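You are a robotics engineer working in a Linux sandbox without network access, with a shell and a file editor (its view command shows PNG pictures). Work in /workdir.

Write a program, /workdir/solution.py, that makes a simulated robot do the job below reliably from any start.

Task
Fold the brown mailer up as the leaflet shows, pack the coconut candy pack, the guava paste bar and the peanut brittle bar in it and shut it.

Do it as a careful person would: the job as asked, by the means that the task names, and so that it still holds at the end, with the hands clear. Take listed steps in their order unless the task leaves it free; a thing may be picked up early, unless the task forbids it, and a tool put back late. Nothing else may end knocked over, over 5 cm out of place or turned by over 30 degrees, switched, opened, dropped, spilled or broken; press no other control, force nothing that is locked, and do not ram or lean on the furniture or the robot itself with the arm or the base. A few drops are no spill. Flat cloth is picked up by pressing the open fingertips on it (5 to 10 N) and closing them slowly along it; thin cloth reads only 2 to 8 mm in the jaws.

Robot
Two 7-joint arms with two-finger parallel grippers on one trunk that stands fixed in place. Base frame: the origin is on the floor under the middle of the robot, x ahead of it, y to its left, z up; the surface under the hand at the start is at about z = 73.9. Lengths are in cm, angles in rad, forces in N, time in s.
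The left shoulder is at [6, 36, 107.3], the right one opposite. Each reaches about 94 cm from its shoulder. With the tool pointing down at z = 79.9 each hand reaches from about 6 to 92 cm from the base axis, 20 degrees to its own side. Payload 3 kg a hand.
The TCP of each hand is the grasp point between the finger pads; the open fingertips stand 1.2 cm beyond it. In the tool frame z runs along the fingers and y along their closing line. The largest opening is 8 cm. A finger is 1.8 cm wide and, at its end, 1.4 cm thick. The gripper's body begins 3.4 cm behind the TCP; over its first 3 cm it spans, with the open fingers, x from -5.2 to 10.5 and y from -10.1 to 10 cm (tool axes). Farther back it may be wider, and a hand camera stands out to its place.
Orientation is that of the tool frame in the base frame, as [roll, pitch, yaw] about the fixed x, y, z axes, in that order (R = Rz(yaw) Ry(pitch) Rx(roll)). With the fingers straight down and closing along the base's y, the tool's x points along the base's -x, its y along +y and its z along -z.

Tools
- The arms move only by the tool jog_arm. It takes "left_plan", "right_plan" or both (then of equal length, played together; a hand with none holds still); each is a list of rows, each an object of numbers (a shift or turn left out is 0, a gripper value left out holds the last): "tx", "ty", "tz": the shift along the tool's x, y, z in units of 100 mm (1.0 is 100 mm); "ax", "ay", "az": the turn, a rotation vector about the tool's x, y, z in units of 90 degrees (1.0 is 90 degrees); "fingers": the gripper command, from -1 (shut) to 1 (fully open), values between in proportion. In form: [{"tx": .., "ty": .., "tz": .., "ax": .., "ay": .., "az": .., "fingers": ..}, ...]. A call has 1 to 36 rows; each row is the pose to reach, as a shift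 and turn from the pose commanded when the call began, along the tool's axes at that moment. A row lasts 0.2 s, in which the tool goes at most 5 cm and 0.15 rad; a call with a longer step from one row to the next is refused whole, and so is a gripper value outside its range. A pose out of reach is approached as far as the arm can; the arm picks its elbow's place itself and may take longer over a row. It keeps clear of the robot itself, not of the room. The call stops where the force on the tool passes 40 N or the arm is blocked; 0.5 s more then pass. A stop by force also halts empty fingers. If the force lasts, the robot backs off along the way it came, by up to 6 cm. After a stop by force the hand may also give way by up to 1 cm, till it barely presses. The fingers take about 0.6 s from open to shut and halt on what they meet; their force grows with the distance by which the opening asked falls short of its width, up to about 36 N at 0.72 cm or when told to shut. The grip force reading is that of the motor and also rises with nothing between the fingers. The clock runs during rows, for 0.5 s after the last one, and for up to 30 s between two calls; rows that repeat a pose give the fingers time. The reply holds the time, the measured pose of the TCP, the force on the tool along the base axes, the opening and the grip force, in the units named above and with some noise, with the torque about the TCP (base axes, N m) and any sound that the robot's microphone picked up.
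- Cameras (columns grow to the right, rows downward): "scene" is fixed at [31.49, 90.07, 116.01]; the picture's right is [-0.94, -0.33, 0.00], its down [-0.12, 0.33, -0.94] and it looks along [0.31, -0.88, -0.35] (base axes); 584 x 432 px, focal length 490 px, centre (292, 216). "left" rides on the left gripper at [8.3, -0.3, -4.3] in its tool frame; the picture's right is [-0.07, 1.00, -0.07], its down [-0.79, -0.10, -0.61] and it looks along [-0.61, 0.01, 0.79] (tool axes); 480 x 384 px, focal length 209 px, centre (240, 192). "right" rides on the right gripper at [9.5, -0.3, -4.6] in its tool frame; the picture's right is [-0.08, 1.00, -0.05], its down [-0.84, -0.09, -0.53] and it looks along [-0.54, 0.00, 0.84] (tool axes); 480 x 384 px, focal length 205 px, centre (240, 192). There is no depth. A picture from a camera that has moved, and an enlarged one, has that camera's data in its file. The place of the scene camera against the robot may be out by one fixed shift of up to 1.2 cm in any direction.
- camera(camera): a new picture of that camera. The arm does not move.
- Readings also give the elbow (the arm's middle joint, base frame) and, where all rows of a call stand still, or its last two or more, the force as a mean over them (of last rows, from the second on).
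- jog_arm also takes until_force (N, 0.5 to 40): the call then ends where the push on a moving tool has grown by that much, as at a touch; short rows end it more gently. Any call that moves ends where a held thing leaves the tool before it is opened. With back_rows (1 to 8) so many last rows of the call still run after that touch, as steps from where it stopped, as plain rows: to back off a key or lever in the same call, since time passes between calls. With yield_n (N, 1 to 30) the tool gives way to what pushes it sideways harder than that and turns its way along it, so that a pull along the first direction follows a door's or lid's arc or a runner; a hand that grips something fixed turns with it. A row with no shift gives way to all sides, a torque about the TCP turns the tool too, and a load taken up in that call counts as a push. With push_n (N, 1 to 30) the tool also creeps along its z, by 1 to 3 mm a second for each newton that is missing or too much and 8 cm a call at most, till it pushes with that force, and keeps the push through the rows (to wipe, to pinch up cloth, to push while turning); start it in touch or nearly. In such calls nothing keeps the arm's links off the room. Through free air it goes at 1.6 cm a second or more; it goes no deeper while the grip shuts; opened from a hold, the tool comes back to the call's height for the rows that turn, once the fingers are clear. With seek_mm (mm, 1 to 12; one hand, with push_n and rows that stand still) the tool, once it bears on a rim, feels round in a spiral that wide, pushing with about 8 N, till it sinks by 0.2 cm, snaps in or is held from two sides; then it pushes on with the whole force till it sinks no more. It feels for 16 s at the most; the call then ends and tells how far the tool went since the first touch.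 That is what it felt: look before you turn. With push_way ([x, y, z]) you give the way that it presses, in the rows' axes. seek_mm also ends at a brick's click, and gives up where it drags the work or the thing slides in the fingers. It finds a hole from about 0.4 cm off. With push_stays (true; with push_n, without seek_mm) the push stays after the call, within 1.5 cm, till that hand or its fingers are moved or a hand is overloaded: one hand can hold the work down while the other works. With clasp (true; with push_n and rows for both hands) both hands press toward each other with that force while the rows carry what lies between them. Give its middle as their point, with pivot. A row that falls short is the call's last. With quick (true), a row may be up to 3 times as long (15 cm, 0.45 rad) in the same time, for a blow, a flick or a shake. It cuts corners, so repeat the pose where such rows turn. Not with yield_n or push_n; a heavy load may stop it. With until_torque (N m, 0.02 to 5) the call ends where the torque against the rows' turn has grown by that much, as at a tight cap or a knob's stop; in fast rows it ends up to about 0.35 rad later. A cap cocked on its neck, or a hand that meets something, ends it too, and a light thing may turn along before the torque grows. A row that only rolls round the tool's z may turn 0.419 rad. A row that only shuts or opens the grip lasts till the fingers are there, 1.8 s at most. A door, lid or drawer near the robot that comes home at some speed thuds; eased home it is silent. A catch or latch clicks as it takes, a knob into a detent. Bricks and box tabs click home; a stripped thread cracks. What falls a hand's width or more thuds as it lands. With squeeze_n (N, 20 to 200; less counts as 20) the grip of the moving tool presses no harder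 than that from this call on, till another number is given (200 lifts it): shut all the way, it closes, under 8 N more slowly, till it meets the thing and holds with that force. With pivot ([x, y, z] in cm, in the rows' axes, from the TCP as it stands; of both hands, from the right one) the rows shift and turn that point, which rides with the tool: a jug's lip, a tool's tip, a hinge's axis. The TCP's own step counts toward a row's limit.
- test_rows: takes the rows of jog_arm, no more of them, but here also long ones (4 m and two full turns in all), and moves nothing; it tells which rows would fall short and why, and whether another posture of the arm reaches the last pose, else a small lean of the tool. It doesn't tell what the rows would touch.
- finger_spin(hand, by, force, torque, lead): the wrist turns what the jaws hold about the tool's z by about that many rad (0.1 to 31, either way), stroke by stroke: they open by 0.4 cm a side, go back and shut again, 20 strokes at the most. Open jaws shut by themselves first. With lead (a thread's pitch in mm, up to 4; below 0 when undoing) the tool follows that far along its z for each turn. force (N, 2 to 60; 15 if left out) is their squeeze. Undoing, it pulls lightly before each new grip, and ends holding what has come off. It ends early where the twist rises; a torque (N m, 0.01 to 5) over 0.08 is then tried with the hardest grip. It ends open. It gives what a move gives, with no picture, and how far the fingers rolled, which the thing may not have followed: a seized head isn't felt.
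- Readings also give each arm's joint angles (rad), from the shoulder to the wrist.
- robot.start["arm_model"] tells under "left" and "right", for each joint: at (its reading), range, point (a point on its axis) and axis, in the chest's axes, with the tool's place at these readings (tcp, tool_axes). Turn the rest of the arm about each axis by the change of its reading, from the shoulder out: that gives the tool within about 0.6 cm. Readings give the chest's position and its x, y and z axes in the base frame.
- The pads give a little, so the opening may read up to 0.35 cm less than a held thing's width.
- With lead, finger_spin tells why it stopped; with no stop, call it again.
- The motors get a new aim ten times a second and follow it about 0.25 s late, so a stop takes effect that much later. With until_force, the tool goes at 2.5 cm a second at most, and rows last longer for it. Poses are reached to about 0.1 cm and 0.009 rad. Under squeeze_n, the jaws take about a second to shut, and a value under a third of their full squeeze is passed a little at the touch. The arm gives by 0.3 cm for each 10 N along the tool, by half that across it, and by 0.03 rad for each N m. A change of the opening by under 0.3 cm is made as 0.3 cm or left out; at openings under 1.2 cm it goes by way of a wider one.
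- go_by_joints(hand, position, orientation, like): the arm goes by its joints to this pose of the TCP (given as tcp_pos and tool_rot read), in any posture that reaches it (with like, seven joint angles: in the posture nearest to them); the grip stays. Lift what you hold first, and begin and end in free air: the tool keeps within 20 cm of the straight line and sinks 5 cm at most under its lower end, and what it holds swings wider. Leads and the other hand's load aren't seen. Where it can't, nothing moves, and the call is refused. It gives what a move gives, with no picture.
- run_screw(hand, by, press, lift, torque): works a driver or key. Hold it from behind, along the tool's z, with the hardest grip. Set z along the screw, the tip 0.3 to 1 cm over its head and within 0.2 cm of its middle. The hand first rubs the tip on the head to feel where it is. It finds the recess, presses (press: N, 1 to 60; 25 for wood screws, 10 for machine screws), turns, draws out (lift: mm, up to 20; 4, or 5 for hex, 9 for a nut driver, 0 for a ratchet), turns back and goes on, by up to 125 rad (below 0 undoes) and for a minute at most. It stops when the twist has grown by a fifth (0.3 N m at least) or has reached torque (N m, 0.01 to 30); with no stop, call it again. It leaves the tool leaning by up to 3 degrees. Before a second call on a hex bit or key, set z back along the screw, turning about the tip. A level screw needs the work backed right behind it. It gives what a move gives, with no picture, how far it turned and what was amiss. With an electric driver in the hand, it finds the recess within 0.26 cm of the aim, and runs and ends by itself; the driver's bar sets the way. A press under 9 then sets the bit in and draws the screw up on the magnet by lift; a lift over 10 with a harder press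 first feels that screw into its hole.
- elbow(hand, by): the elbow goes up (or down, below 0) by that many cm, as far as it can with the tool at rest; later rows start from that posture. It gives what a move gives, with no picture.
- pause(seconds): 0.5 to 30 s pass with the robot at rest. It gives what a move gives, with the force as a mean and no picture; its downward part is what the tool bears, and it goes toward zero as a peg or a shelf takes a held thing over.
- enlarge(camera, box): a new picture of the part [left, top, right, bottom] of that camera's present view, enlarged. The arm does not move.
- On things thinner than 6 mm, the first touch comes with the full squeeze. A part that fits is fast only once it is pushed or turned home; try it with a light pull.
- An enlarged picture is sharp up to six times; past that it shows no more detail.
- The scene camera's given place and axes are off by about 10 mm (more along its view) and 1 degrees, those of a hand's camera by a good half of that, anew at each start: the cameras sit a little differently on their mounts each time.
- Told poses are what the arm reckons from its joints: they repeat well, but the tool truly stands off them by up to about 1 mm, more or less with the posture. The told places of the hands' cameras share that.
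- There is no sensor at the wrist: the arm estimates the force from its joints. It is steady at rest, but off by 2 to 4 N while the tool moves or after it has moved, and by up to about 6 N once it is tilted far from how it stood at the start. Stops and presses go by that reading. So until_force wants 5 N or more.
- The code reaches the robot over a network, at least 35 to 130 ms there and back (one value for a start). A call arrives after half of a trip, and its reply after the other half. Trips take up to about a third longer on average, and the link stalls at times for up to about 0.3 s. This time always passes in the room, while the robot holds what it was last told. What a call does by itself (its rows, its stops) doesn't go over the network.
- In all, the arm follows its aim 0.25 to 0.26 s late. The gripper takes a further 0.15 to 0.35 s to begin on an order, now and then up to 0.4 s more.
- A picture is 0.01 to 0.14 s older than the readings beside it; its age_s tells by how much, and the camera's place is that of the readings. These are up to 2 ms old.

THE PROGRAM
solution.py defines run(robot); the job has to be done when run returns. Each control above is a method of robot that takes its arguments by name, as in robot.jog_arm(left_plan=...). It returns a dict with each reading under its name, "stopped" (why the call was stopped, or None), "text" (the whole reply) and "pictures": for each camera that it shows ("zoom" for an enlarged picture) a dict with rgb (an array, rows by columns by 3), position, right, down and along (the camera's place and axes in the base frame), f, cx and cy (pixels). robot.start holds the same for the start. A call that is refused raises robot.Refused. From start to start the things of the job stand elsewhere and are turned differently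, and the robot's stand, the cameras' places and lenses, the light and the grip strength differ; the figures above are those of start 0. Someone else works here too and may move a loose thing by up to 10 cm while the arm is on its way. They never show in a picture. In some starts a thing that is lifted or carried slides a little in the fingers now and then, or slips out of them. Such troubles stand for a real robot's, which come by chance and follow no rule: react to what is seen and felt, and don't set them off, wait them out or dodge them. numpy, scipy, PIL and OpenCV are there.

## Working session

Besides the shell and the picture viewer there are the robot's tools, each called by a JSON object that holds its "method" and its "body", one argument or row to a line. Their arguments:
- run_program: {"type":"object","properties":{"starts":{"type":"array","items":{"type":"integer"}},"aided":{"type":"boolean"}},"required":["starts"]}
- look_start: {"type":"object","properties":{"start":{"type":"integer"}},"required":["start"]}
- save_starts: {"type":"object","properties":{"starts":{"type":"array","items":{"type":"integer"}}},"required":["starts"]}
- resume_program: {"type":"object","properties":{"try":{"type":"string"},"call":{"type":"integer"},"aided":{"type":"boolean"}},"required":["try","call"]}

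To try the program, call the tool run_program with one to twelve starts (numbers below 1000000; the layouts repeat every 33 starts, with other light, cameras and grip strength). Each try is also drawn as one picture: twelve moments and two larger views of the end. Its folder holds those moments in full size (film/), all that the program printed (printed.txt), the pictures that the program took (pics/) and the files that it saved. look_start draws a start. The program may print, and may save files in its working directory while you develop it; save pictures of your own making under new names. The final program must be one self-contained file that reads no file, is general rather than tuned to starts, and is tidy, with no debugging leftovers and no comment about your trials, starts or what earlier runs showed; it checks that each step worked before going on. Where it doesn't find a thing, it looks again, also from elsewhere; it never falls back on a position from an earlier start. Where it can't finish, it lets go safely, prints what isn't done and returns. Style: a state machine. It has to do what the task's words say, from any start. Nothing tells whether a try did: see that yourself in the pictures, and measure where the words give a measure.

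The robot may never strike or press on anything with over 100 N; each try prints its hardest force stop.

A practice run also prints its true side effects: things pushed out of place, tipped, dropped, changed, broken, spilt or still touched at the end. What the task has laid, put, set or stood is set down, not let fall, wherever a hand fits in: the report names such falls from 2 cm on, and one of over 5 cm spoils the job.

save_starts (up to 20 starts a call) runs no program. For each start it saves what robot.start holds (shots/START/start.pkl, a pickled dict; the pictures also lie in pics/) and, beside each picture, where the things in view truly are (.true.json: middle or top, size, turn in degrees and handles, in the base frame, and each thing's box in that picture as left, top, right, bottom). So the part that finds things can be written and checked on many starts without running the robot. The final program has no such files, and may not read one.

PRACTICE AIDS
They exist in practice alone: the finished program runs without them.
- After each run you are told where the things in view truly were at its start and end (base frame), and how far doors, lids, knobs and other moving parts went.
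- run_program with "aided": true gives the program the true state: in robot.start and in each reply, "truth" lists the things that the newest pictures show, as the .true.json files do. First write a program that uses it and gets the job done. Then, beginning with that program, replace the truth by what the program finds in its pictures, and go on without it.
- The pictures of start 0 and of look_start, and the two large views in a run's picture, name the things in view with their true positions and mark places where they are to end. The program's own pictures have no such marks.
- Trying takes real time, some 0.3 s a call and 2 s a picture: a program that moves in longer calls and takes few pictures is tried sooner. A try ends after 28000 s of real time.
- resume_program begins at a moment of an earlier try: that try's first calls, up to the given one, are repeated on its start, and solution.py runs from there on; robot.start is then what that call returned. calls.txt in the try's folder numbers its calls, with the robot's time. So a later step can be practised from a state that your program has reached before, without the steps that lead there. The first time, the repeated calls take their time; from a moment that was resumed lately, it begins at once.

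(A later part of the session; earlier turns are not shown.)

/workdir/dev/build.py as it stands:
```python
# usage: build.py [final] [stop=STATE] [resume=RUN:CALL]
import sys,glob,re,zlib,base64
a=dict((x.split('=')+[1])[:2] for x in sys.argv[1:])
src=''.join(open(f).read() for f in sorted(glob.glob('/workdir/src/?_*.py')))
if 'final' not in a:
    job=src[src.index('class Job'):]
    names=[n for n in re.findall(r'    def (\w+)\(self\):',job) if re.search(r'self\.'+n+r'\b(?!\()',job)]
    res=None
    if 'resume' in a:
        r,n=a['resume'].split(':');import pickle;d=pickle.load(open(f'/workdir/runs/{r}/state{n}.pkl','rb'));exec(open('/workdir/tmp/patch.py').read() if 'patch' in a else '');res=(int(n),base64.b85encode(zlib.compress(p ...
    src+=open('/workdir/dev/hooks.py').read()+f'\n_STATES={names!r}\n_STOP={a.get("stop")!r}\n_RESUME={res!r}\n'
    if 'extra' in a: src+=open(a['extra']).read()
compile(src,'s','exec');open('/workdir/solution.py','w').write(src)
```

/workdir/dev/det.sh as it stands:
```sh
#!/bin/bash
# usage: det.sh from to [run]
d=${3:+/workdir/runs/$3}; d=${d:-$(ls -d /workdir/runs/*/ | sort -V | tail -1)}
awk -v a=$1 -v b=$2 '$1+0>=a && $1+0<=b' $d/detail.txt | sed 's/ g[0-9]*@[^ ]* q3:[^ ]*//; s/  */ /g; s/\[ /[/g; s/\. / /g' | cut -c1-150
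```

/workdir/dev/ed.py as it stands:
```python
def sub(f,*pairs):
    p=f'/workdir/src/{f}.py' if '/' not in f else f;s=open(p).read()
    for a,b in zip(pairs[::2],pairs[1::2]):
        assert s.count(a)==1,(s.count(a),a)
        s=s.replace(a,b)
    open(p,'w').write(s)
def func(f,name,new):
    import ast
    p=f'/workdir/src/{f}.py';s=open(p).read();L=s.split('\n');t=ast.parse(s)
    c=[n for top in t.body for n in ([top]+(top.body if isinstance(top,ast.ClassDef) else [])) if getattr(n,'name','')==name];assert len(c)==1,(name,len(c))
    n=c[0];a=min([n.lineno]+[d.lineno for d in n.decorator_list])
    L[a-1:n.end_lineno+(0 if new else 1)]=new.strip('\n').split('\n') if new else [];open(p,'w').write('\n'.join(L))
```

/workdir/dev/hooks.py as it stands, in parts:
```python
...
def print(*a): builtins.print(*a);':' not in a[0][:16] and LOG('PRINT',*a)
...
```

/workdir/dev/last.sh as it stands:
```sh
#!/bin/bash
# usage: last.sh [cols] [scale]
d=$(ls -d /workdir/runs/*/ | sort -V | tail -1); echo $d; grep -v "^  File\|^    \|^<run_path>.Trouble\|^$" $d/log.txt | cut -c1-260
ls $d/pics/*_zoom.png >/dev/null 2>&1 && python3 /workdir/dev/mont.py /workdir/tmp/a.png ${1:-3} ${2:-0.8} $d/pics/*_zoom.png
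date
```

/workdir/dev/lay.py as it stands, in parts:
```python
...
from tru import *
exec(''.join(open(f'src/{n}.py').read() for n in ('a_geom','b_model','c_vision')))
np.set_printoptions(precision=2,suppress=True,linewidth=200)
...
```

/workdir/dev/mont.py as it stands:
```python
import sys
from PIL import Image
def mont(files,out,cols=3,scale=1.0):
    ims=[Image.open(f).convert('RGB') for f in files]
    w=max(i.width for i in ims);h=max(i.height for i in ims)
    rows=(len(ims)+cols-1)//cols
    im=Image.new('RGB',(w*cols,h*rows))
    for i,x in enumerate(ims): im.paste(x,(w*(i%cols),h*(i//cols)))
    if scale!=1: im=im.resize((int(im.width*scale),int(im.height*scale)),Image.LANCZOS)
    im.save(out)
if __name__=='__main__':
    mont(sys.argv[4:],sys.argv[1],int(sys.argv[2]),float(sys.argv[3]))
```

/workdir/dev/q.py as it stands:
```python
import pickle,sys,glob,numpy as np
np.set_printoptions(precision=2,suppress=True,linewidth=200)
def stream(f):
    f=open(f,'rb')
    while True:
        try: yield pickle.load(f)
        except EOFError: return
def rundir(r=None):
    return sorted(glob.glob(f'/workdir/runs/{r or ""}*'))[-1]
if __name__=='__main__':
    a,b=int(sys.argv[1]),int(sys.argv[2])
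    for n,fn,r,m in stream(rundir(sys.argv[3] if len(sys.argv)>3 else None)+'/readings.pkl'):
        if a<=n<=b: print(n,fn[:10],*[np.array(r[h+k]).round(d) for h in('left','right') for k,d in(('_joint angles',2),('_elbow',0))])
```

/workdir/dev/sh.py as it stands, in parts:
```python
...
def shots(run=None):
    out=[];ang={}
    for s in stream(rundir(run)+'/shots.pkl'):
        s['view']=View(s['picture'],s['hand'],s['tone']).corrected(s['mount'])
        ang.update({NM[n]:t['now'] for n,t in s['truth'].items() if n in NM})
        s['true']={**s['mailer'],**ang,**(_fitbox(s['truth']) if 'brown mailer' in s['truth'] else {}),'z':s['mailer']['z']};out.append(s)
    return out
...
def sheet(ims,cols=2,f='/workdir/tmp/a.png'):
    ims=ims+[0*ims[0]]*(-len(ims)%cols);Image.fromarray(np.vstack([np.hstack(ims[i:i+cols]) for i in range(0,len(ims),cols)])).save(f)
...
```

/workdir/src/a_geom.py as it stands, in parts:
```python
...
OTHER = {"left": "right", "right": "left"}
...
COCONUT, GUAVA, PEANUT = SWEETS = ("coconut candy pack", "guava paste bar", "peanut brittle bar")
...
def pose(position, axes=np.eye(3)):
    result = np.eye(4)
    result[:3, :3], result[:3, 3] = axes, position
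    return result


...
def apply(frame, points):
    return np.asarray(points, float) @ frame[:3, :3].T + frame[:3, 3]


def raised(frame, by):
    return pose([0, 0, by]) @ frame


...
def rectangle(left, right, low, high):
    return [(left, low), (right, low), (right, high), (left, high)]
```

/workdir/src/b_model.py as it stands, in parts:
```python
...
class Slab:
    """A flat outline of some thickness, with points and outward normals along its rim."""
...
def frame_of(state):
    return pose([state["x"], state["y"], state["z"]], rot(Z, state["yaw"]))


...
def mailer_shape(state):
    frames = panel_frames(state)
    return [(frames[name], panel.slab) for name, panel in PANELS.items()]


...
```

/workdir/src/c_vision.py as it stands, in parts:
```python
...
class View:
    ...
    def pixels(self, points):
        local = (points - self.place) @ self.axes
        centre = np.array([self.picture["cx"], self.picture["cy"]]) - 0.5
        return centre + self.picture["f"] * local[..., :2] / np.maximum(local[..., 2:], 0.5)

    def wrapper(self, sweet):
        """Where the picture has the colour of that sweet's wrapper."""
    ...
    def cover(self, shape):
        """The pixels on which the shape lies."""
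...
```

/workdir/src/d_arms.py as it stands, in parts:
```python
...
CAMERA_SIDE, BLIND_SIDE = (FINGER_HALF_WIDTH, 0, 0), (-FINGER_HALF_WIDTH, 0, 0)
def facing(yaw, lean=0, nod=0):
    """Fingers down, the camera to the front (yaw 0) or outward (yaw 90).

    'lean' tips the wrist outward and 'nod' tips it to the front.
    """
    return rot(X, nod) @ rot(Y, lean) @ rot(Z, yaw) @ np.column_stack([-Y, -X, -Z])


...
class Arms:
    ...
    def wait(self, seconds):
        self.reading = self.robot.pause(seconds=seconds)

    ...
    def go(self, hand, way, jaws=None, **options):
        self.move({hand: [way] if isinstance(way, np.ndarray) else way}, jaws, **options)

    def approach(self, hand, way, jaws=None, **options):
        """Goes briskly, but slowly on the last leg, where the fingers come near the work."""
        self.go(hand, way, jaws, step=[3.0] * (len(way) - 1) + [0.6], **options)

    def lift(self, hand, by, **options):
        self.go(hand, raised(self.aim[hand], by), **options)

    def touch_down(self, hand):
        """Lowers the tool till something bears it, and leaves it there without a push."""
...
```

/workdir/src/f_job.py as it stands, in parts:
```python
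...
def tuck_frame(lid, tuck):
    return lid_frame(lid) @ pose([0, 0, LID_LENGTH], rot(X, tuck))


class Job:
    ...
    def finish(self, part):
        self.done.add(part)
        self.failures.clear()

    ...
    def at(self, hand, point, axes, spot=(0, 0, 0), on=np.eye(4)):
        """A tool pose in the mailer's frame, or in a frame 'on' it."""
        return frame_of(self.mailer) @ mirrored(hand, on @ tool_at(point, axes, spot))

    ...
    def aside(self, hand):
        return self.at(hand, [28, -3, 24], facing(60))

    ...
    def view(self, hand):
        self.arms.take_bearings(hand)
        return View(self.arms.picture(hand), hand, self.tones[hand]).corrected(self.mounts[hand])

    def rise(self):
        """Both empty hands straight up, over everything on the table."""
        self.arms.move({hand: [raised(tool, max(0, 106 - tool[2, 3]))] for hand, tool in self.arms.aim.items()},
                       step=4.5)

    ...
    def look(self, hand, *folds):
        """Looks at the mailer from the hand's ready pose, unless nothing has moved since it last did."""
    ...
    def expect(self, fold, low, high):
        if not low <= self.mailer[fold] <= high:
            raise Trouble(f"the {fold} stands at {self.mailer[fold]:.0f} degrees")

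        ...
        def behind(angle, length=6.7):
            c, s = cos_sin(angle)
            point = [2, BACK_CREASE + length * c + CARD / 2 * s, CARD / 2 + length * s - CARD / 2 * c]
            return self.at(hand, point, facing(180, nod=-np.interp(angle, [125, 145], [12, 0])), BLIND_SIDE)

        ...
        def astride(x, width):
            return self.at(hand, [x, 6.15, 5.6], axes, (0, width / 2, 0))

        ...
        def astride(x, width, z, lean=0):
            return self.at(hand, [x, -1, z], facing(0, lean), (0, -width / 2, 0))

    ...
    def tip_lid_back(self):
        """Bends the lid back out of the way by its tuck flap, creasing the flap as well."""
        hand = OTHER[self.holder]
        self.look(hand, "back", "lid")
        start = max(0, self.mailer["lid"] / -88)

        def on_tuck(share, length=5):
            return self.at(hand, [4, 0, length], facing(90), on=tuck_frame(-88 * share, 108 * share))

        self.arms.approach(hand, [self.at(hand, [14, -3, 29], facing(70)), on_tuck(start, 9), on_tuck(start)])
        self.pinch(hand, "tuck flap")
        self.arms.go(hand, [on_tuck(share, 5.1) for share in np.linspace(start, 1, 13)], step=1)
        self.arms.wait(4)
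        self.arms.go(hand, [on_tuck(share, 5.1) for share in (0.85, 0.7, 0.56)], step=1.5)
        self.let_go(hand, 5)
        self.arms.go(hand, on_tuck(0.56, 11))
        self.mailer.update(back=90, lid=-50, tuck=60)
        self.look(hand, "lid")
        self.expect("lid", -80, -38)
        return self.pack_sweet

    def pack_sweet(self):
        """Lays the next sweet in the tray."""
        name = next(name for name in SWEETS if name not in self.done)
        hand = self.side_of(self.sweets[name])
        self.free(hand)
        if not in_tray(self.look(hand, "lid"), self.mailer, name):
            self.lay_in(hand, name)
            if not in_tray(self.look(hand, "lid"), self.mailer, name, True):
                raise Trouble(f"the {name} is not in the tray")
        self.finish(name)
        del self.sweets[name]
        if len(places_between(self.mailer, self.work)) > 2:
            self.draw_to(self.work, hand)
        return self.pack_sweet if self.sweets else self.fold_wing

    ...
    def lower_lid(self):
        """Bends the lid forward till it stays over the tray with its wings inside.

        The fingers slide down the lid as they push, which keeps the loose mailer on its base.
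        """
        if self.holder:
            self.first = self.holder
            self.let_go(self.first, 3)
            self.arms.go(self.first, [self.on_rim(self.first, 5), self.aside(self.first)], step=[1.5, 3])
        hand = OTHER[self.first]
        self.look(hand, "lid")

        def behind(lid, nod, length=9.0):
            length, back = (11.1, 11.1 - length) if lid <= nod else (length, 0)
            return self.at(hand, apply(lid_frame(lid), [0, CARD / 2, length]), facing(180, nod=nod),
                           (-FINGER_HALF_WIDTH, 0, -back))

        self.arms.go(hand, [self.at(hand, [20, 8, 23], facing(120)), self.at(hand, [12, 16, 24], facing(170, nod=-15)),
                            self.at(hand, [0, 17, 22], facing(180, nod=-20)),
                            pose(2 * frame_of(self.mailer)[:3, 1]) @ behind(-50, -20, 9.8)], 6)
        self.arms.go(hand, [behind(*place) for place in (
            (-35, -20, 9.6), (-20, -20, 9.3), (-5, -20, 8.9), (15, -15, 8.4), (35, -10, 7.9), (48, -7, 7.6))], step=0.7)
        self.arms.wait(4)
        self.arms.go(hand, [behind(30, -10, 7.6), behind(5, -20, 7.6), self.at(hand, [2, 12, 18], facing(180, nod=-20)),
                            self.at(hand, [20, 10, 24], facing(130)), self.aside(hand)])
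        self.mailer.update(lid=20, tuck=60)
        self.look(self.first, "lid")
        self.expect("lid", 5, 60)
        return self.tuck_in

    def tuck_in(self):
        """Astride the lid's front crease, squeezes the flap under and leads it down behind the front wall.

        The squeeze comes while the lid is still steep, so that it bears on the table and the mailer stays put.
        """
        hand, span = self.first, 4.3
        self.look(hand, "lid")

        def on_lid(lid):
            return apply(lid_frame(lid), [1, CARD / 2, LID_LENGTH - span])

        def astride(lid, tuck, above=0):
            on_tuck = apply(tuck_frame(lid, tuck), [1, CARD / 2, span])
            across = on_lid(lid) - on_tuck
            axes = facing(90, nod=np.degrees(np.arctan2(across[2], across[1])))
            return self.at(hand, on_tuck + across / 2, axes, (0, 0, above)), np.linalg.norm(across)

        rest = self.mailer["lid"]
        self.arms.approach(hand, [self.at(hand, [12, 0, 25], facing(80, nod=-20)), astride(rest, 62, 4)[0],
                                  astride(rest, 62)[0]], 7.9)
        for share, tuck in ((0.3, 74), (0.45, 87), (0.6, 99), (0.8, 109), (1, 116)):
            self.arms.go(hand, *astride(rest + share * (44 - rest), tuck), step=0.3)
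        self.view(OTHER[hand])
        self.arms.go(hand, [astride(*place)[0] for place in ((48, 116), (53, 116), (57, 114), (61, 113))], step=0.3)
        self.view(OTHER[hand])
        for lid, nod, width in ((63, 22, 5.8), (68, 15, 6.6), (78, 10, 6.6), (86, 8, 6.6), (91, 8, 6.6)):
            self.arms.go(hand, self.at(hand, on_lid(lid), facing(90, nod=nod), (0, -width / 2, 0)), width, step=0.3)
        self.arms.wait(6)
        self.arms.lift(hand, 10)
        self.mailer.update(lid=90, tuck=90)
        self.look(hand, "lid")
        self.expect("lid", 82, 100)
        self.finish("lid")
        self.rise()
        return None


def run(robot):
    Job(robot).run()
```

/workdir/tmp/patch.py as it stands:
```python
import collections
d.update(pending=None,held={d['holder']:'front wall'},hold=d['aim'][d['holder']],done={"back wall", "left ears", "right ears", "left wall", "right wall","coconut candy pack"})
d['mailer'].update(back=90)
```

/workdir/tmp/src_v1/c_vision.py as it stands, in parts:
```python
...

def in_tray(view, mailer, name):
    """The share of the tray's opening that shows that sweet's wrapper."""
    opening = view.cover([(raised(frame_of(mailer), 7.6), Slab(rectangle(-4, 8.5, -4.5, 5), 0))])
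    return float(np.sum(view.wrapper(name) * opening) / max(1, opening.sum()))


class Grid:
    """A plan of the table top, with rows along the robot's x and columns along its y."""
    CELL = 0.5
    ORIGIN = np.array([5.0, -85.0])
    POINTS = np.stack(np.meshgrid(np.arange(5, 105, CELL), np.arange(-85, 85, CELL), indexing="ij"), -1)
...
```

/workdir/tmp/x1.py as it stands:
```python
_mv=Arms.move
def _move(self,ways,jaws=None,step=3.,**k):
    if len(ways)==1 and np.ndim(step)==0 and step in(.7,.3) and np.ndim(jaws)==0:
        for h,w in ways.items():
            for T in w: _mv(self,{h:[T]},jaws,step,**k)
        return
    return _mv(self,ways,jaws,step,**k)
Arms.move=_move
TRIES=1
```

{"method": "resume_program", "body": {
  "try": "087_start6",
  "call": 346,
  "aided": true
}}

```text
start 6: the program ran to its end; ended at 746 s after 40 calls; force stops 0; side effects: none; picture: runs/089_start6/film.png
truly, at the start (base frame, cm): brown mailer middle [41.4, -2.8, 74.3], turned -110.0 degrees; coconut candy pack middle [46.5, 42.3, 75.0]; brown mailer inside top [41.8, -3.0, 74.5], turned -110.0 degrees; guava paste bar middle [44.9, -30.5, 75.0], turned -99.0 degrees; peanut brittle bar middle [66.4, -28.1, 75.0], turned 175.0 degrees; brown mailer right lid wing middle [54.8, -20.0, 74.3], turned to 0.0 degrees (shut 90.0, open 0.0); brown mailer left wall top middle [47.5, 13.8, 74.3], turned to 0.0 degrees (shut 90.0, open 0.0); brown mailer left inner wall middle [48.9, 17.5, 74.3], turned to 0.0 degrees (shut 90.0, open 0.0); brown mailer right back ear middle [45.9, -17.3, 74.3], turned to 0.0 degrees (shut 90.0, open 0.0); brown mailer left outer wall middle [46.1, 9.9, 74.3], turned to -0.0 degrees (shut 90.0, open 0.0); brown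 mailer left back ear middle [54.2, 5.2, 74.3], turned to 0.0 degrees (shut 90.0, open 0.0); brown mailer right inner wall middle [33.9, -23.2, 74.3], turned to 0.0 degrees (shut 90.0, open 0.0); brown mailer right wall top middle [35.3, -19.4, 74.3], turned to 0.0 degrees (shut 90.0, open 0.0); brown mailer left front ear middle [36.9, 11.7, 74.3], turned to -0.0 degrees (shut 90.0, open 0.0); brown mailer left lid wing middle [62.8, 1.5, 74.3], turned to 0.0 degrees (shut 90.0, open 0.0); brown mailer right outer wall middle [36.7, -15.6, 74.3], turned to -0.0 degrees (shut 90.0, open 0.0)
truly, at the end (base frame, cm): brown mailer middle [39.3, -3.6, 74.3], turned -91.0 degrees; coconut candy pack middle [39.5, -1.8, 75.3]; guava paste bar middle [39.7, -4.6, 77.0], turned -92.0 degrees; peanut brittle bar middle [39.4, -4.7, 78.7], turned -92.0 degrees; brown mailer right lid wing middle [38.6, -12.2, 82.7], turned to 92.9 degrees (shut 90.0, open 0.0); brown mailer right wall top middle [39.1, -13.1, 81.8], turned to 88.7 degrees (shut 90.0, open 0.0); brown mailer tuck flap middle [32.6, -3.5, 87.3], turned to 50.4 degrees (shut 90.0, open 0.0); brown mailer lid middle [40.4, -3.7, 85.0], turned to 53.7 degrees (shut 90.0, open 0.0); brown mailer right outer wall middle [39.1, -13.5, 78.1], turned to 89.7 degrees (shut 90.0, open 0.0); brown mailer left lid wing middle [39.0, 4.8, 82.7], turned to 96.7 degrees (shut 90.0, open 0.0); brown mailer left wall top middle [39.6, 5.9, 81.8], turned to 87.2 degrees (shut 90.0, open 0.0); brown mailer front wall middle [33.8, -3.5, 78.0], turned to 91.0 degrees (shut 90.0, open 0.0); brown mailer left outer wall middle [39.6, 6.2, 78.1], turned to 89.7 degrees (shut 90.0, open 0.0); brown mailer left inner wall middle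 [39.6, 5.5, 78.2], turned to 92.2 degrees (shut 90.0, open 0.0)
truly, parts that move: brown mailer right lid wing turns from 90 (shut) to 0 (open) degrees: 0 at the start, 0 to 93 on the way, 92.9 at the end; brown mailer left wall top turns from 90 (shut) to 0 (open) degrees: 0 at the start, 0 to 87.3 on the way, 87.2 at the end; brown mailer left inner wall turns from 90 (shut) to 0 (open) degrees: 0 at the start, 0 to 92.2 on the way, 92.2 at the end; brown mailer right back ear turns from 90 (shut) to 0 (open) degrees: 0 at the start, 0 to 89.5 on the way, 89.5 at the end; brown mailer left outer wall turns from 90 (shut) to 0 (open) degrees: -0 at the start, -0 to 89.7 on the way, 89.7 at the end; brown mailer left back ear turns from 90 (shut) to 0 (open) degrees: 0 at the start, 0 to 0 on the way, 0 at the end; brown mailer right inner wall turns from 90 (shut) to 0 (open) degrees: 0 at the start, 0 to 90.7 on the way, 90.7 at the end; brown mailer right wall top turns from 90 (shut) to 0 (open) degrees: 0 at the start, 0 to 88.7 on the way, 88.7 at the end
tuck_in: the lid stands at 55 degrees
Not done: lid.
```

```bash
cd /workdir && bash dev/last.sh && bash dev/det.sh 352 400 | sed 's/ [lr]F\[[^]]*\]//' | cut -c1-120
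```

```text
/workdir/runs/089_start6/
lower_lid #346 t0   
   fit#350l 174 0.92 [0.04 -0.00 -0.1 -0.3] -> [0.05 0.01 -0.1 -0.3] lid=-50 | BW=90 FW=90 LLW=97 LOW=90 LWT=87 lid=-50 RBE=90 RIW=91 RLW=93 ROW=90 RWT=89 TF=60 
   fit#361r 102 0.68 [0.03 -0.09 -0.1 -0.3] -> [-0.02 -0.09 -0.1 0.7] lid=13 | BW=91 lid=10 
tuck_in #361 t705  [-0.02 -0.09 -0.1 0.7] 
   fit#382r 139 0.83 [-0.06 1.50 -0.1 0.1] -> [-0.17 0.26 -0.1 -0.8] lid=55 | lid=54 TF=50 
   TROUBLE 382 tuck_in>expect the lid stands at 55 degrees 
give_up #382 t739  [-0.17 0.26 -0.1 -0.8] 
work [ 38  -4 -90] [ 34.95  -3.5  -90.  ] right
END #386 t746 real105  
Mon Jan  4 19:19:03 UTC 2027
352 lower_lid L[-0.1 12.5 14.9]F[0 2 -2]w6.0 lid=-35 [0.05 0.01 -0.1 -0.3]
353 lower_lid L[0 9.8 16 ]F[1 1 -2]w6.0 lid=-21 [0.05 0.01 -0.1 -0.3]
354 lower_lid L[-0.1 7.5 16.2]F[0 0 -1]w6.0 BW=91 lid=-7 [0.05 -0.01 -0.1 -0.1]
355 lower_lid L[-0 4.5 15.5]F[-1 1 0]w6.0 lid=13 [0.05 -0.01 -0.1 -0.1]
356 lower_lid L[-0 2.1 14 ]F[-3 2 0]w6.0 lid=33 [0.05 -0.01 -0.1 -0.1]
357 lower_lid L[0 1 12.8]F[-1 2 2]w6.0 lid=46 [0.03 -0.05 -0.1 -0.1]
358 lower_lid rF[-2 -1 -1] [0.03 -0.05 -0.1 -0.1]
359 lower_lid L[-28 -3.1 24 ]F[1 0 1]w6.0 lid=10 [0.03 -0.09 -0.1 -0.3]
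360 look R[18 -3 21.]F[0 -2 -1]w8.0 [0.03 -0.09 -0.1 -0.3]
362 tuck_in R[1 1.5 16.9]F[-1 -1 -2]w8.0 LIW=92 lid=11 TF=61 [-0.01 -0.11 -0.1 0.9]
363 tuck_in R[1 0.2 15.8]F[-2 0 0]w7.02 lid=21 TF=73 [0.02 -0.11 -0.1 0.9]
364 tuck_in R[1 -0.3 14.9]F[-1 -1 1]w6.41 lid=27 TF=85 [0.02 -0.11 -0.1 0.9]
365 tuck_in R[1 -0.7 14 ]F[0 -1 1]w5.83 lid=32 TF=98 [0.02 -0.11 -0.1 0.9]
366 tuck_in R[1 -1 13.]F[-1 -2 1]w5.31 lid=41 TF=104 [0.01 0.19 -0.1 0.9]
367 tuck_in R[1 -1.3 12.1]F[-1 -4 1]w4.87 lid=49 TF=102 [0.02 0.93 -0.1 0.6]
369 tuck_in R[1 -1.6 11.7]F[-1 -4 2]w4.73 lid=52 TF=100 [-0.06 1.08 -0.1 0.4]
370 tuck_in R[1 -1.9 11 ]F[-1 -3 2]w4.73 lid=57 TF=98 [-0.05 1.28 -0.1 0.3]
371 tuck_in R[1 -2.2 10.5]F[0 -1 2]w4.73 lid=61 TF=94 [-0.05 1.44 -0.1 0.3]
372 tuck_in R[1 -2.4 9.9]F[-1 -2 1]w4.73 lid=65 TF=91 [-0.06 1.54 -0.1 0.3]
374 tuck_in R[1 -3 9.8]F[-1 0 2]w5.83 TF=76 [-0.08 1.54 -0.1 0.4]
375 tuck_in R[1 -3.7 9.5]F[1 1 2]w6.67 lid=70 TF=63 [-0.08 1.54 -0.1 0.4]
376 tuck_in R[1 -4.1 8.7]F[-1 -2 2]w6.64 lid=78 [-0.08 1.54 -0.1 0.4]
377 tuck_in R[1 -4.3 7.9]F[-1 -2 2]w6.64 lid=84 [-0.08 1.54 -0.1 0.4]
378 tuck_in R[1 -4.2 7.5]F[1 -5 12]w6.61 lid=87 TF=49 [-0.08 1.54 -0.1 0.4]
379 tuck_in rF[0 -5 12] TF=46 [-0.08 1.54 -0.1 0.4]
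380 tuck_in R[1.1 -4.4 17.3]F[0 -1 -2]w6.64 lid=54 TF=50 [-0.06 1.50 -0.1 0.1]
381 look R[18 -3.1 21.1]F[-1 -2 -2]w8.0 [-0.06 1.50 -0.1 0.1]
383 let_go L[-28.2 -4.4 24 ]F[-1 -1 -1]w7.51 [-0.17 0.26 -0.1 -0.8]
384 withdraw L[-28.2 -4.3 30 ]F[0 -1 -2]w7.51 [-0.17 0.26 -0.1 -0.8]
385 let_go R[17.8 -4.5 21.1]F[-1 -2 -3]w8.0 [-0.17 0.26 -0.1 -0.8]
386 withdraw R[17.8 -4.6 27 ]F[0 -3 -2]w8.0 [-0.17 0.26 -0.1 -0.8]
```

```bash
cd /workdir && cat > dev/e33.py <<'EOF'
import sys;sys.path.insert(0,'dev')
from ed import *
sub('f_job','(35, -10, 7.9), (48, -7, 7.6))]','(35, -10, 7.9), (60, -5, 7.5))]',
'''behind(30, -10, 7.6), behind(5, -20, 7.6), self.at(hand, [2, 12, 18], facing(180, nod=-20)),
                            self.at(hand, [20, 10, 24], facing(130)), self.aside(hand)])
        self.mailer.update(lid=20, tuck=60)
        self.look(self.first, "lid")
''','''behind(35, -10, 7.6), behind(10, -20, 7.6), self.at(hand, [2, 12, 18], facing(180, nod=-20)),
                            self.at(hand, [19, 10, 22], facing(130))])
        self.mailer.update(lid=22, tuck=60)
        self.look(hand, "lid")
''',
'''        The squeeze comes while the lid is still steep, so that it bears on the table and the mailer stays put.
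        """
        hand, span = self.first, 4.3
        self.look(hand, "lid")
''','''        The other hand meanwhile bears on a side wall, so that the squeeze cannot push the mailer off.
        """
        hand, other, span = self.first, OTHER[self.first], 4.3
        self.look(other, "lid")
        self.arms.approach(other, [self.at(other, [x, -2.2, z], facing(90, lean), CAMERA_SIDE)
                                   for x, z, lean in ((18, 14, 35), (13, 10, 55), (9.5, 8.5, 55))], 3)
        self.arms.touch_down(other)
        self.arms.lift(other, -0.35, step=0.15)
        self.look(hand, "lid")
''',
'''        self.view(OTHER[hand])
        self.arms.go(hand, [astride(*place)[0] for place in ((48, 116), (53, 116), (57, 114), (61, 113))], step=0.3)
        self.view(OTHER[hand])
''','''        self.arms.go(hand, [astride(*place)[0] for place in ((48, 116), (53, 116), (57, 114), (61, 113))], step=0.3)
''',
'''(0, -width / 2, 0)), width, step=0.3)
        self.arms.wait(6)
''','''(0, -width / 2, 0)), width, step=0.3)
            if lid == 63:
                self.arms.go(other, [self.at(other, [12, -2.2, 10], facing(90, 55)), self.aside(other)], step=[0.6, 3])
        self.arms.wait(6)
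''')
EOF
python3 dev/e33.py && python3 dev/build.py resume=087_start6:346 extra=tmp/x1.py
```

```text
(no output)
```

{"method": "resume_program", "body": {
  "try": "087_start6",
  "call": 346,
  "aided": true
}}

```text
start 6: the program ran to its end; ended at 754 s after 44 calls; force stops 0; side effects: none; picture: runs/090_start6/film.png
truly, at the start (base frame, cm): brown mailer middle [41.4, -2.8, 74.3], turned -110.0 degrees; coconut candy pack middle [46.5, 42.3, 75.0]; brown mailer inside top [41.8, -3.0, 74.5], turned -110.0 degrees; guava paste bar middle [44.9, -30.5, 75.0], turned -99.0 degrees; peanut brittle bar middle [66.4, -28.1, 75.0], turned 175.0 degrees; brown mailer right lid wing middle [54.8, -20.0, 74.3], turned to 0.0 degrees (shut 90.0, open 0.0); brown mailer left wall top middle [47.5, 13.8, 74.3], turned to 0.0 degrees (shut 90.0, open 0.0); brown mailer left inner wall middle [48.9, 17.5, 74.3], turned to 0.0 degrees (shut 90.0, open 0.0); brown mailer right back ear middle [45.9, -17.3, 74.3], turned to 0.0 degrees (shut 90.0, open 0.0); brown mailer left outer wall middle [46.1, 9.9, 74.3], turned to -0.0 degrees (shut 90.0, open 0.0); brown mailer left back ear middle [54.2, 5.2, 74.3], turned to 0.0 degrees (shut 90.0, open 0.0); brown mailer right inner wall middle [33.9, -23.2, 74.3], turned to 0.0 degrees (shut 90.0, open 0.0); brown mailer right wall top middle [35.3, -19.4, 74.3], turned to 0.0 degrees (shut 90.0, open 0.0); brown mailer left front ear middle [36.9, 11.7, 74.3], turned to -0.0 degrees (shut 90.0, open 0.0); brown mailer left lid wing middle [62.8, 1.5, 74.3], turned to 0.0 degrees (shut 90.0, open 0.0); brown mailer right outer wall middle [36.7, -15.6, 74.3], turned to -0.0 degrees (shut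 90.0, open 0.0)
truly, at the end (base frame, cm): brown mailer middle [37.5, -3.7, 74.3], turned -91.0 degrees; coconut candy pack middle [37.6, -1.9, 75.3]; guava paste bar middle [37.9, -4.7, 77.0], turned -91.0 degrees; peanut brittle bar middle [37.5, -4.8, 78.7], turned -91.0 degrees; brown mailer right wall top middle [37.4, -13.3, 81.8], turned to 88.7 degrees (shut 90.0, open 0.0); brown mailer right lid wing middle [37.5, -12.3, 79.0], turned to 92.9 degrees (shut 90.0, open 0.0); brown mailer right outer wall middle [37.4, -13.6, 78.1], turned to 89.6 degrees (shut 90.0, open 0.0); brown mailer right inner wall middle [37.4, -12.9, 78.1], turned to 90.8 degrees (shut 90.0, open 0.0); brown mailer lid middle [37.5, -3.7, 81.8], turned to 88.8 degrees (shut 90.0, open 0.0); brown mailer left wall top middle [37.6, 5.8, 81.8], turned to 87.2 degrees (shut 90.0, open 0.0); brown mailer tuck flap middle [32.1, -3.7, 78.5], turned to 90.9 degrees (shut 90.0, open 0.0); brown mailer front wall middle [31.8, -3.7, 78.0], turned to 89.3 degrees (shut 90.0, open 0.0); brown mailer left outer wall middle [37.6, 6.1, 78.1], turned to 89.6 degrees (shut 90.0, open 0.0); brown mailer left lid wing middle [37.7, 4.6, 79.1], turned to 96.8 degrees (shut 90.0, open 0.0); brown mailer left inner wall middle [37.6, 5.4, 78.2], turned to 92.2 degrees (shut 90.0, open 0.0); brown mailer back wall middle [43.1, -3.8, 78.1], turned to 91.0 degrees (shut 90.0, open 0.0)
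truly, parts that move: brown mailer right lid wing turns from 90 (shut) to 0 (open) degrees: 0 at the start, 0 to 93 on the way, 92.9 at the end; brown mailer left wall top turns from 90 (shut) to 0 (open) degrees: 0 at the start, 0 to 87.6 on the way, 87.2 at the end; brown mailer left inner wall turns from 90 (shut) to 0 (open) degrees: 0 at the start, 0 to 92.2 on the way, 92.2 at the end; brown mailer right back ear turns from 90 (shut) to 0 (open) degrees: 0 at the start, 0 to 89.5 on the way, 89.5 at the end; brown mailer left outer wall turns from 90 (shut) to 0 (open) degrees: -0 at the start, -0 to 90.3 on the way, 89.6 at the end; brown mailer left back ear turns from 90 (shut) to 0 (open) degrees: 0 at the start, 0 to 0 on the way, 0 at the end; brown mailer right inner wall turns from 90 (shut) to 0 (open) degrees: 0 at the start, 0 to 90.8 on the way, 90.8 at the end; brown mailer right wall top turns from 90 (shut) to 0 (open) degrees: 0 at the start, 0 to 88.7 on the way, 88.7 at the end
The mailer is packed and shut.
```

```bash
cd /workdir && bash dev/last.sh && bash dev/det.sh 360 400 | cut -c1-120
```

```text
/workdir/runs/090_start6/
lower_lid #346 t0   
   fit#350l 170 0.92 [0.04 -0.00 -0.1 -0.3] -> [0.03 0.02 -0.1 -0.1] lid=-50 | BW=90 FW=90 LLW=97 LOW=90 LWT=87 lid=-50 RBE=90 RIW=91 RLW=93 ROW=90 RWT=89 TF=60 
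   fit#361l 140 0.78 [0.03 -0.20 -0.1 0.2] -> [-0.04 -0.03 -0.1 -0.1] lid=23 | BW=91 lid=21 
tuck_in #361 t706  [-0.04 -0.03 -0.1 -0.1] 
   fit#369r 109 0.70 [-0.04 0.02 -0.1 -0.1] -> [-0.04 -0.02 -0.1 0.4] lid=23 | LIW=92 
   fit#389r 159 0.84 [0.04 -0.12 -0.1 0.4] -> [-0.16 -0.02 -0.1 0.7] lid=91 | lid=89 TF=91 
PRINT The mailer is packed and shut.
work [ 38  -4 -90] [ 34.95  -3.5  -90.  ] right
END #390 t754 real142  
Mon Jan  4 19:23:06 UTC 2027
360 look L[-18 -3 20.9]F[0 0 -1]w8.0 rF[-1 -2 -2] [0.03 -0.20 -0.1 0.2]
362 tuck_in L[-8.9 -2.3 9.3]F[-2 0 1]w2.99 rF[-1 -2 -2] [-0.04 0.02 -0.1 -0.1]
363 tuck_in L[-9 -2.3 9 ]F[-1 -1 3]w2.99 rF[-1 -2 -1] [-0.04 0.02 -0.1 -0.1]
364 tuck_in L[-8.9 -2.3 8.6]F[-1 -1 2]w2.99 rF[-1 -2 -1] [-0.04 0.02 -0.1 -0.1]
365 tuck_in L[-9 -2.3 8.5]F[0 -1 5]w2.99 rF[-1 -2 -1] [-0.04 0.02 -0.1 -0.1]
366 tuck_in L[-9 -2.3 8.5]F[0 -1 2]w2.99 rF[-1 -2 -2] [-0.04 0.02 -0.1 -0.1]
367 tuck_in L[-9 -2.2 8.5]F[0 -1 11]w2.99 rF[-1 -2 -1] [-0.04 0.02 -0.1 -0.1]
368 look lF[0 0 13] R[18 -2.9 21 ]F[-1 -1 -2]w8.0 [-0.04 0.02 -0.1 -0.1]
370 tuck_in lF[-1 0 12] R[1 0 16.1]F[-3 0 -2]w8.0 LIW=92 TF=61 [-0.04 -0.02 -0.1 0.4]
371 tuck_in lF[1 0 11] R[1 -0.9 15 ]F[-2 -1 -2]w7.02 lid=30 TF=70 [-0.04 -0.02 -0.1 0.4]
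372 tuck_in lF[1 0 11] R[1 -1.1 14.2]F[-1 -2 -1]w6.41 lid=34 TF=82 [-0.04 -0.02 -0.1 0.4]
373 tuck_in lF[0 -1 10] R[0.9 -1.2 13.5]F[-2 -1 1]w5.86 lid=38 TF=94 [-0.04 -0.02 -0.1 0.4]
374 tuck_in lF[0 -1 11] R[1 -1.3 12.8]F[-1 -3 1]w5.28 BW=90 lid=42 TF=104 [-0.04 -0.02 -0.1 0.4]
375 tuck_in lF[-1 -2 11] R[1 -1.4 12.2]F[-2 -3 2]w4.81 LLW=98 lid=47 TF=111 [-0.04 -0.02 -0.1 0.4]
376 tuck_in lF[-1 -1 11] R[1 -1.7 11.7]F[-1 -3 2]w4.81 lid=50 [-0.04 -0.02 -0.1 0.4]
377 tuck_in lF[-2 0 11] R[1 -2 11.1]F[0 -4 3]w4.81 LLW=101 lid=54 [-0.04 -0.02 -0.1 0.4]
378 tuck_in lF[0 -1 11] R[1 -2.3 10.5]F[-1 -4 3]w4.84 LLW=103 lid=57 [-0.04 -0.02 -0.1 0.4]
379 tuck_in lF[-1 -1 10] R[1 -2.5 10 ]F[-1 -3 2]w4.84 LLW=106 lid=61 [-0.04 -0.02 -0.1 0.4]
380 tuck_in lF[0 -2 11] R[1 -3.1 9.9]F[-1 1 2]w5.86 BW=91 LLW=108 TF=107 [-0.02 -0.00 -0.1 0.4]
381 tuck_in L[-28.2 -2.9 23.9]F[0 0 -1]w2.99 rF[0 -1 1] LLW=97 [-0.02 -0.02 -0.1 0.4]
382 tuck_in lF[-1 -1 -1] R[1 -3.8 9.6]F[1 -1 2]w6.58 lid=65 TF=106 [0.04 -0.12 -0.1 0.4]
383 tuck_in lF[-1 -2 -2] R[1 -4.2 8.7]F[0 -1 1]w6.58 lid=76 TF=101 [0.04 -0.12 -0.1 0.4]
384 tuck_in lF[-1 -1 0] R[1 -4.4 7.9]F[-1 -2 1]w6.55 lid=84 TF=96 [0.04 -0.12 -0.1 0.4]
385 tuck_in lF[-1 -1 0] R[1 -4.4 7.3]F[0 -2 2]w6.55 lid=88 TF=91 [0.04 -0.12 -0.1 0.4]
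386 tuck_in lF[-1 -1 0] rF[0 -1 1] [0.04 -0.12 -0.1 0.4]
387 tuck_in lF[-1 -2 0] R[1 -4.4 17.3]F[0 -1 -2]w6.55 [0.04 -0.12 -0.1 0.4]
388 look lF[-1 -1 0] R[18.1 -3.1 21 ]F[-2 -1 -1]w7.95 [0.04 -0.12 -0.1 0.4]
390 rise L[-28.3 -3 30.5]F[-1 0 -2]w2.99 R[17.8 -2.9 30.6]F[0 -1 -1]w7.95 [-0.16 -0.02 -0.1 0.7]
```

View /workdir/runs/090_start6/film.png

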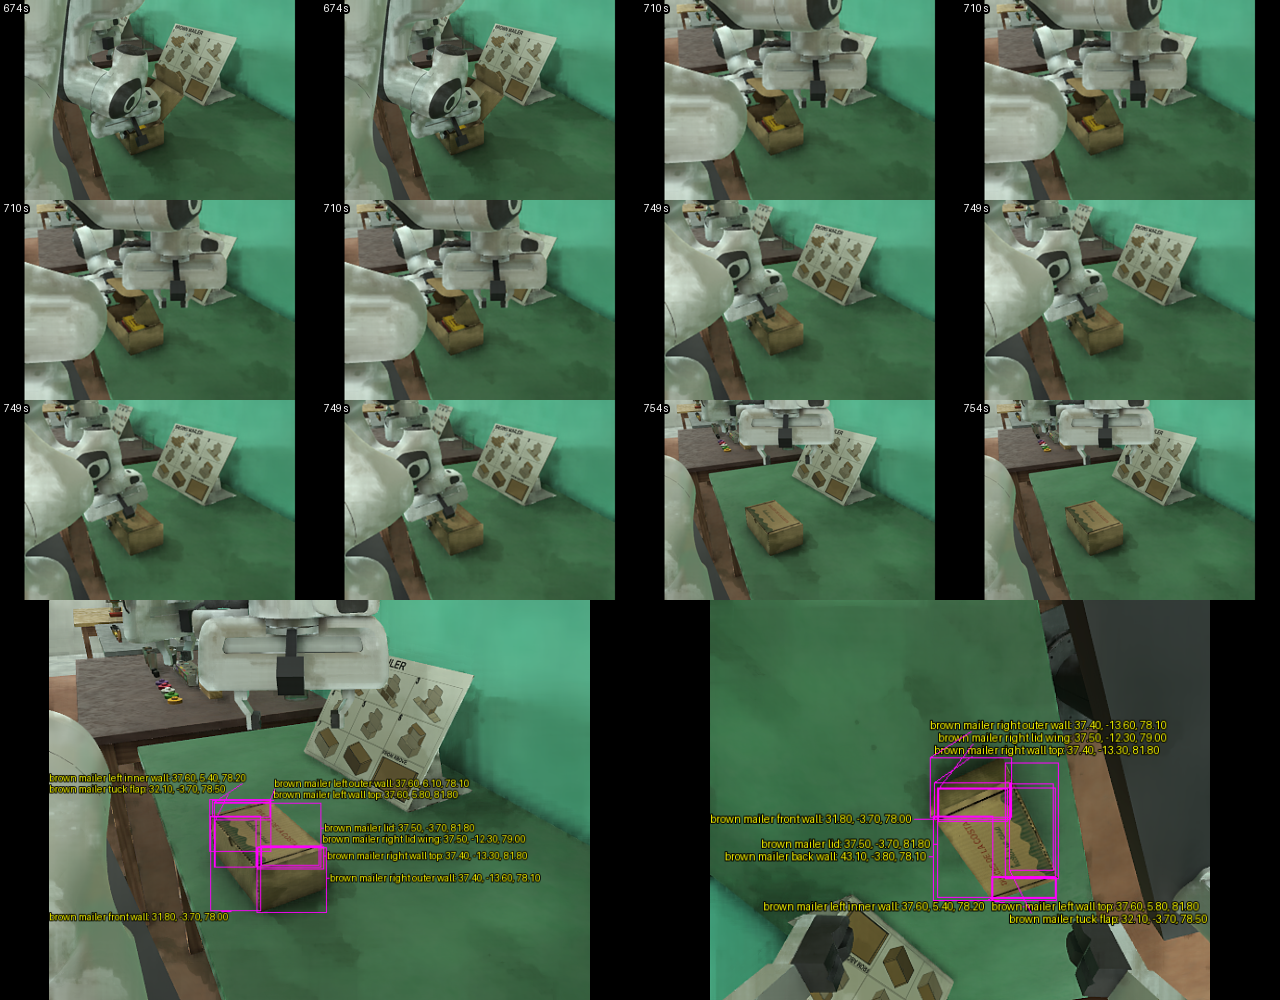

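```bash
cd /workdir && cat > dev/e34.py <<'EOF'
import sys;sys.path.insert(0,'dev')
from ed import *
sub('f_job','[x, -2.2, z], facing(90, lean)','[x, -3, z], facing(90, lean)','(9.5, 8.5, 55))], 3)','(9.55, 8.4, 55))], 1.5)','[12, -2.2, 10]','[12, -3, 10]',
'(0.6, 99), (0.8, 109), (1, 116)):','(0.6, 100), (0.8, 111), (1, 119)):','(44 - rest)','(43 - rest)',
'((48, 116), (53, 116), (57, 114), (61, 113))','((48, 119), (53, 119), (57, 117), (61, 115))','(91, 8, 6.6)','(92.5, 8, 6.6)')
EOF
python3 dev/e34.py; cat > dev/tv4.py <<'EOF'
import sys;sys.path.insert(0,'dev')
from sh import *
ims=[]
for r in sys.argv[1:]:
    for s in shots(r):
        if 'pack_sweet' in s['fn'] and 'look' in s['fn']:
            v=s['view'];c=v.pixels(apply(frame_of(s['true']),[0,0,4])).astype(int)
            im=s['picture']['rgb'][max(0,c[1]-100):,max(0,c[0]-100):][:200,:200]
            im=cv2.resize(im,(300,300),interpolation=cv2.INTER_CUBIC);cv2.putText(im,f"{r} {s['n']} {s['hand']}",(5,15),0,.5,(255,255,255),1);ims.append(im)
sheet(ims[:8],4)
EOF
python3 dev/tv4.py 086 087
```

```text
(no output)
```

View /workdir/tmp/a.png

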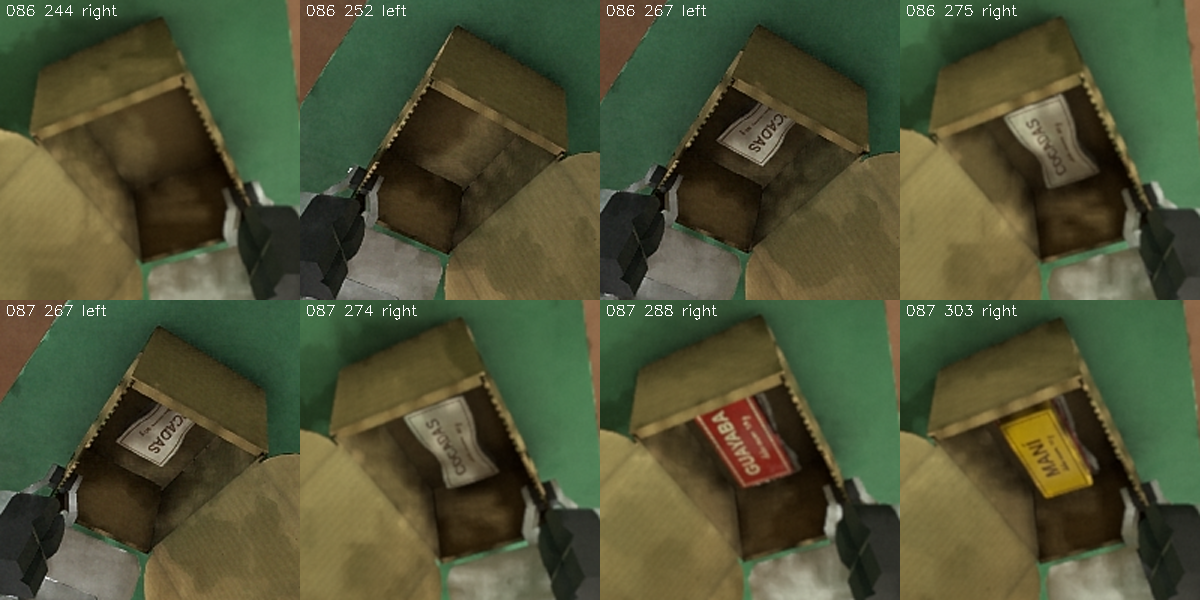

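```bash
cd /workdir && cat > dev/tv5.py <<'EOF'
import sys;sys.path.insert(0,'dev')
from sh import *
np.set_printoptions(precision=2,suppress=True,linewidth=200)
for r in sys.argv[1:]:
    for s in shots(r):
        if 'pack_sweet' in s['fn'] and 'look' in s['fn']:
            v=s['view'];F=frame_of(s['true'])
            op=v.cover([(F@pose([0,0,7.8]),Slab(rectangle(-8.7,8.7,-5.2,5.2),0))])&v.cover([(F@pose([0,0,2]),Slab(rectangle(-5,5,-3,3),3))])
            m=op>0;red=(v.red-v.tone[0])[m];blue=(v.blue-v.tone[1])[m];l=v.light[m]-np.median(v.light[(v.card>0)&(v.cover(mailer_shape(s['true']))>0)])
            print(r,s['n'],s['hand'][0],m.sum(),'red',np.percentile(red,[50,75,85]),'blue',np.percentile(blue,[15,25,50,75,85]),'light',np.percentile(l,[25,50,75,85]),np.array([v.wrapper(n)[m].mean() for n in SWEETS]))
EOF
python3 dev/tv5.py 086 087
```

```text
086 244 r 3049 red [0.12 0.14 0.16] blue [-0.19 -0.14 -0.09 -0.04 -0.03] light [-0.92 -0.6  -0.43 -0.33] [0.   0.01 0.09]
086 252 l 2604 red [0.08 0.12 0.13] blue [-0.21 -0.15 -0.06 -0.01  0.01] light [-0.75 -0.5  -0.24 -0.16] [0.   0.   0.13]
086 267 l 2561 red [0.02 0.09 0.13] blue [-0.29 -0.09  0.04  0.25  0.27] light [-0.98 -0.44  0.03  0.23] [0.26 0.   0.17]
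086 275 r 3080 red [0.01 0.09 0.12] blue [-0.1  -0.05  0.19  0.24  0.27] light [-0.92 -0.29  0.06  0.2 ] [0.32 0.01 0.04]
087 267 l 2513 red [0.02 0.08 0.12] blue [-0.24 -0.08  0.05  0.25  0.27] light [-0.89 -0.45  0.06  0.27] [0.28 0.   0.14]
087 274 r 3105 red [0.01 0.11 0.13] blue [-0.1  -0.06  0.2   0.24  0.26] light [-0.94 -0.21  0.07  0.15] [0.38 0.01 0.06]
087 288 r 3139 red [0.33 0.6  0.77] blue [-0.09  0.03  0.16  0.21  0.23] light [-0.97 -0.66 -0.28 -0.08] [0.01 0.6  0.03]
087 303 r 3058 red [0.11 0.14 0.17] blue [-1.29 -1.06 -0.62 -0.34 -0.1 ] light [-0.54  0.06  0.22  0.25] [0.   0.04 0.79]
```

```bash
cd /workdir && grep -n "1, 119" src/f_job.py | head -2; cat > dev/e35.py <<'EOF'
import sys;sys.path.insert(0,'dev')
from ed import *
func('c_vision','in_tray','''
def in_tray(view, mailer, name):
    """Whether that sweet's wrapper shows through the tray's opening."""
    opening, pile = (view.cover([(raised(frame_of(mailer), z), Slab(rectangle(-x, x, -y, y), height))])
                     for x, y, z, height in ((8.7, 5.2, 7.8, 0), (5, 3, 2, 3)))
    inside = opening * pile > 0
    red, blue = view.red[inside] - view.tone[0], view.blue[inside] - view.tone[1]
    match = {COCONUT: (blue > 0.12) & (red < 0.15), GUAVA: red > 0.35, PEANUT: blue < -0.5}[name]
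    return match.mean() > 0.17
''')
sub('f_job','self.mailer, name, True)','self.mailer, name)',
'''        self.arms.lift(other, -0.35, step=0.15)
        self.look(hand, "lid")
''','''        self.arms.lift(other, -0.35, step=0.15)
        self.look(hand, "lid")
        if self.mailer["lid"] > 45:
            self.raise_lid(hand)
''',
'''        self.finish("lid")
        self.rise()
        return None
''','''        self.finish("lid")
        self.rise()
        return None

    def raise_lid(self, hand):
        """Lifts a lid that hangs too low for its flap to clear the front wall."""
        def under(lid, x=6.3, gap=2.0):
            return self.at(hand, apply(tuck_frame(lid, 48), [x, -gap, 4]), facing(90, 68))

        low = self.mailer["lid"]
        self.arms.approach(hand, [under(low, 15, 2.8), under(low, gap=2.8)], 0)
        self.arms.go(hand, [under(lid) for lid in np.linspace(low, -20, 7)], step=0.8)
        self.arms.wait(4)
        self.arms.go(hand, [under(0), under(20), under(40), under(40, 15)], step=1.5)
        self.mailer.update(lid=22, tuck=55)
        self.look(hand, "lid")
        self.expect("lid", 5, 45)
''',
'''        self.mailer.update(lid=90, tuck=90)
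        self.look(hand, "lid")
''','''        self.mailer.update(lid=90, tuck=90)
        self.look(hand, "lid", "tuck")
''')
EOF
python3 dev/e35.py; echo "d['state']='recover';d['pending']='tuck_in';d['failures'].clear();d['mailer']['tuck']=55" > tmp/patch.py; python3 dev/build.py resume=089_start6:382 patch extra=tmp/x1.py
```

```text
783:        for share, tuck in ((0.3, 74), (0.45, 87), (0.6, 100), (0.8, 111), (1, 119)):
```

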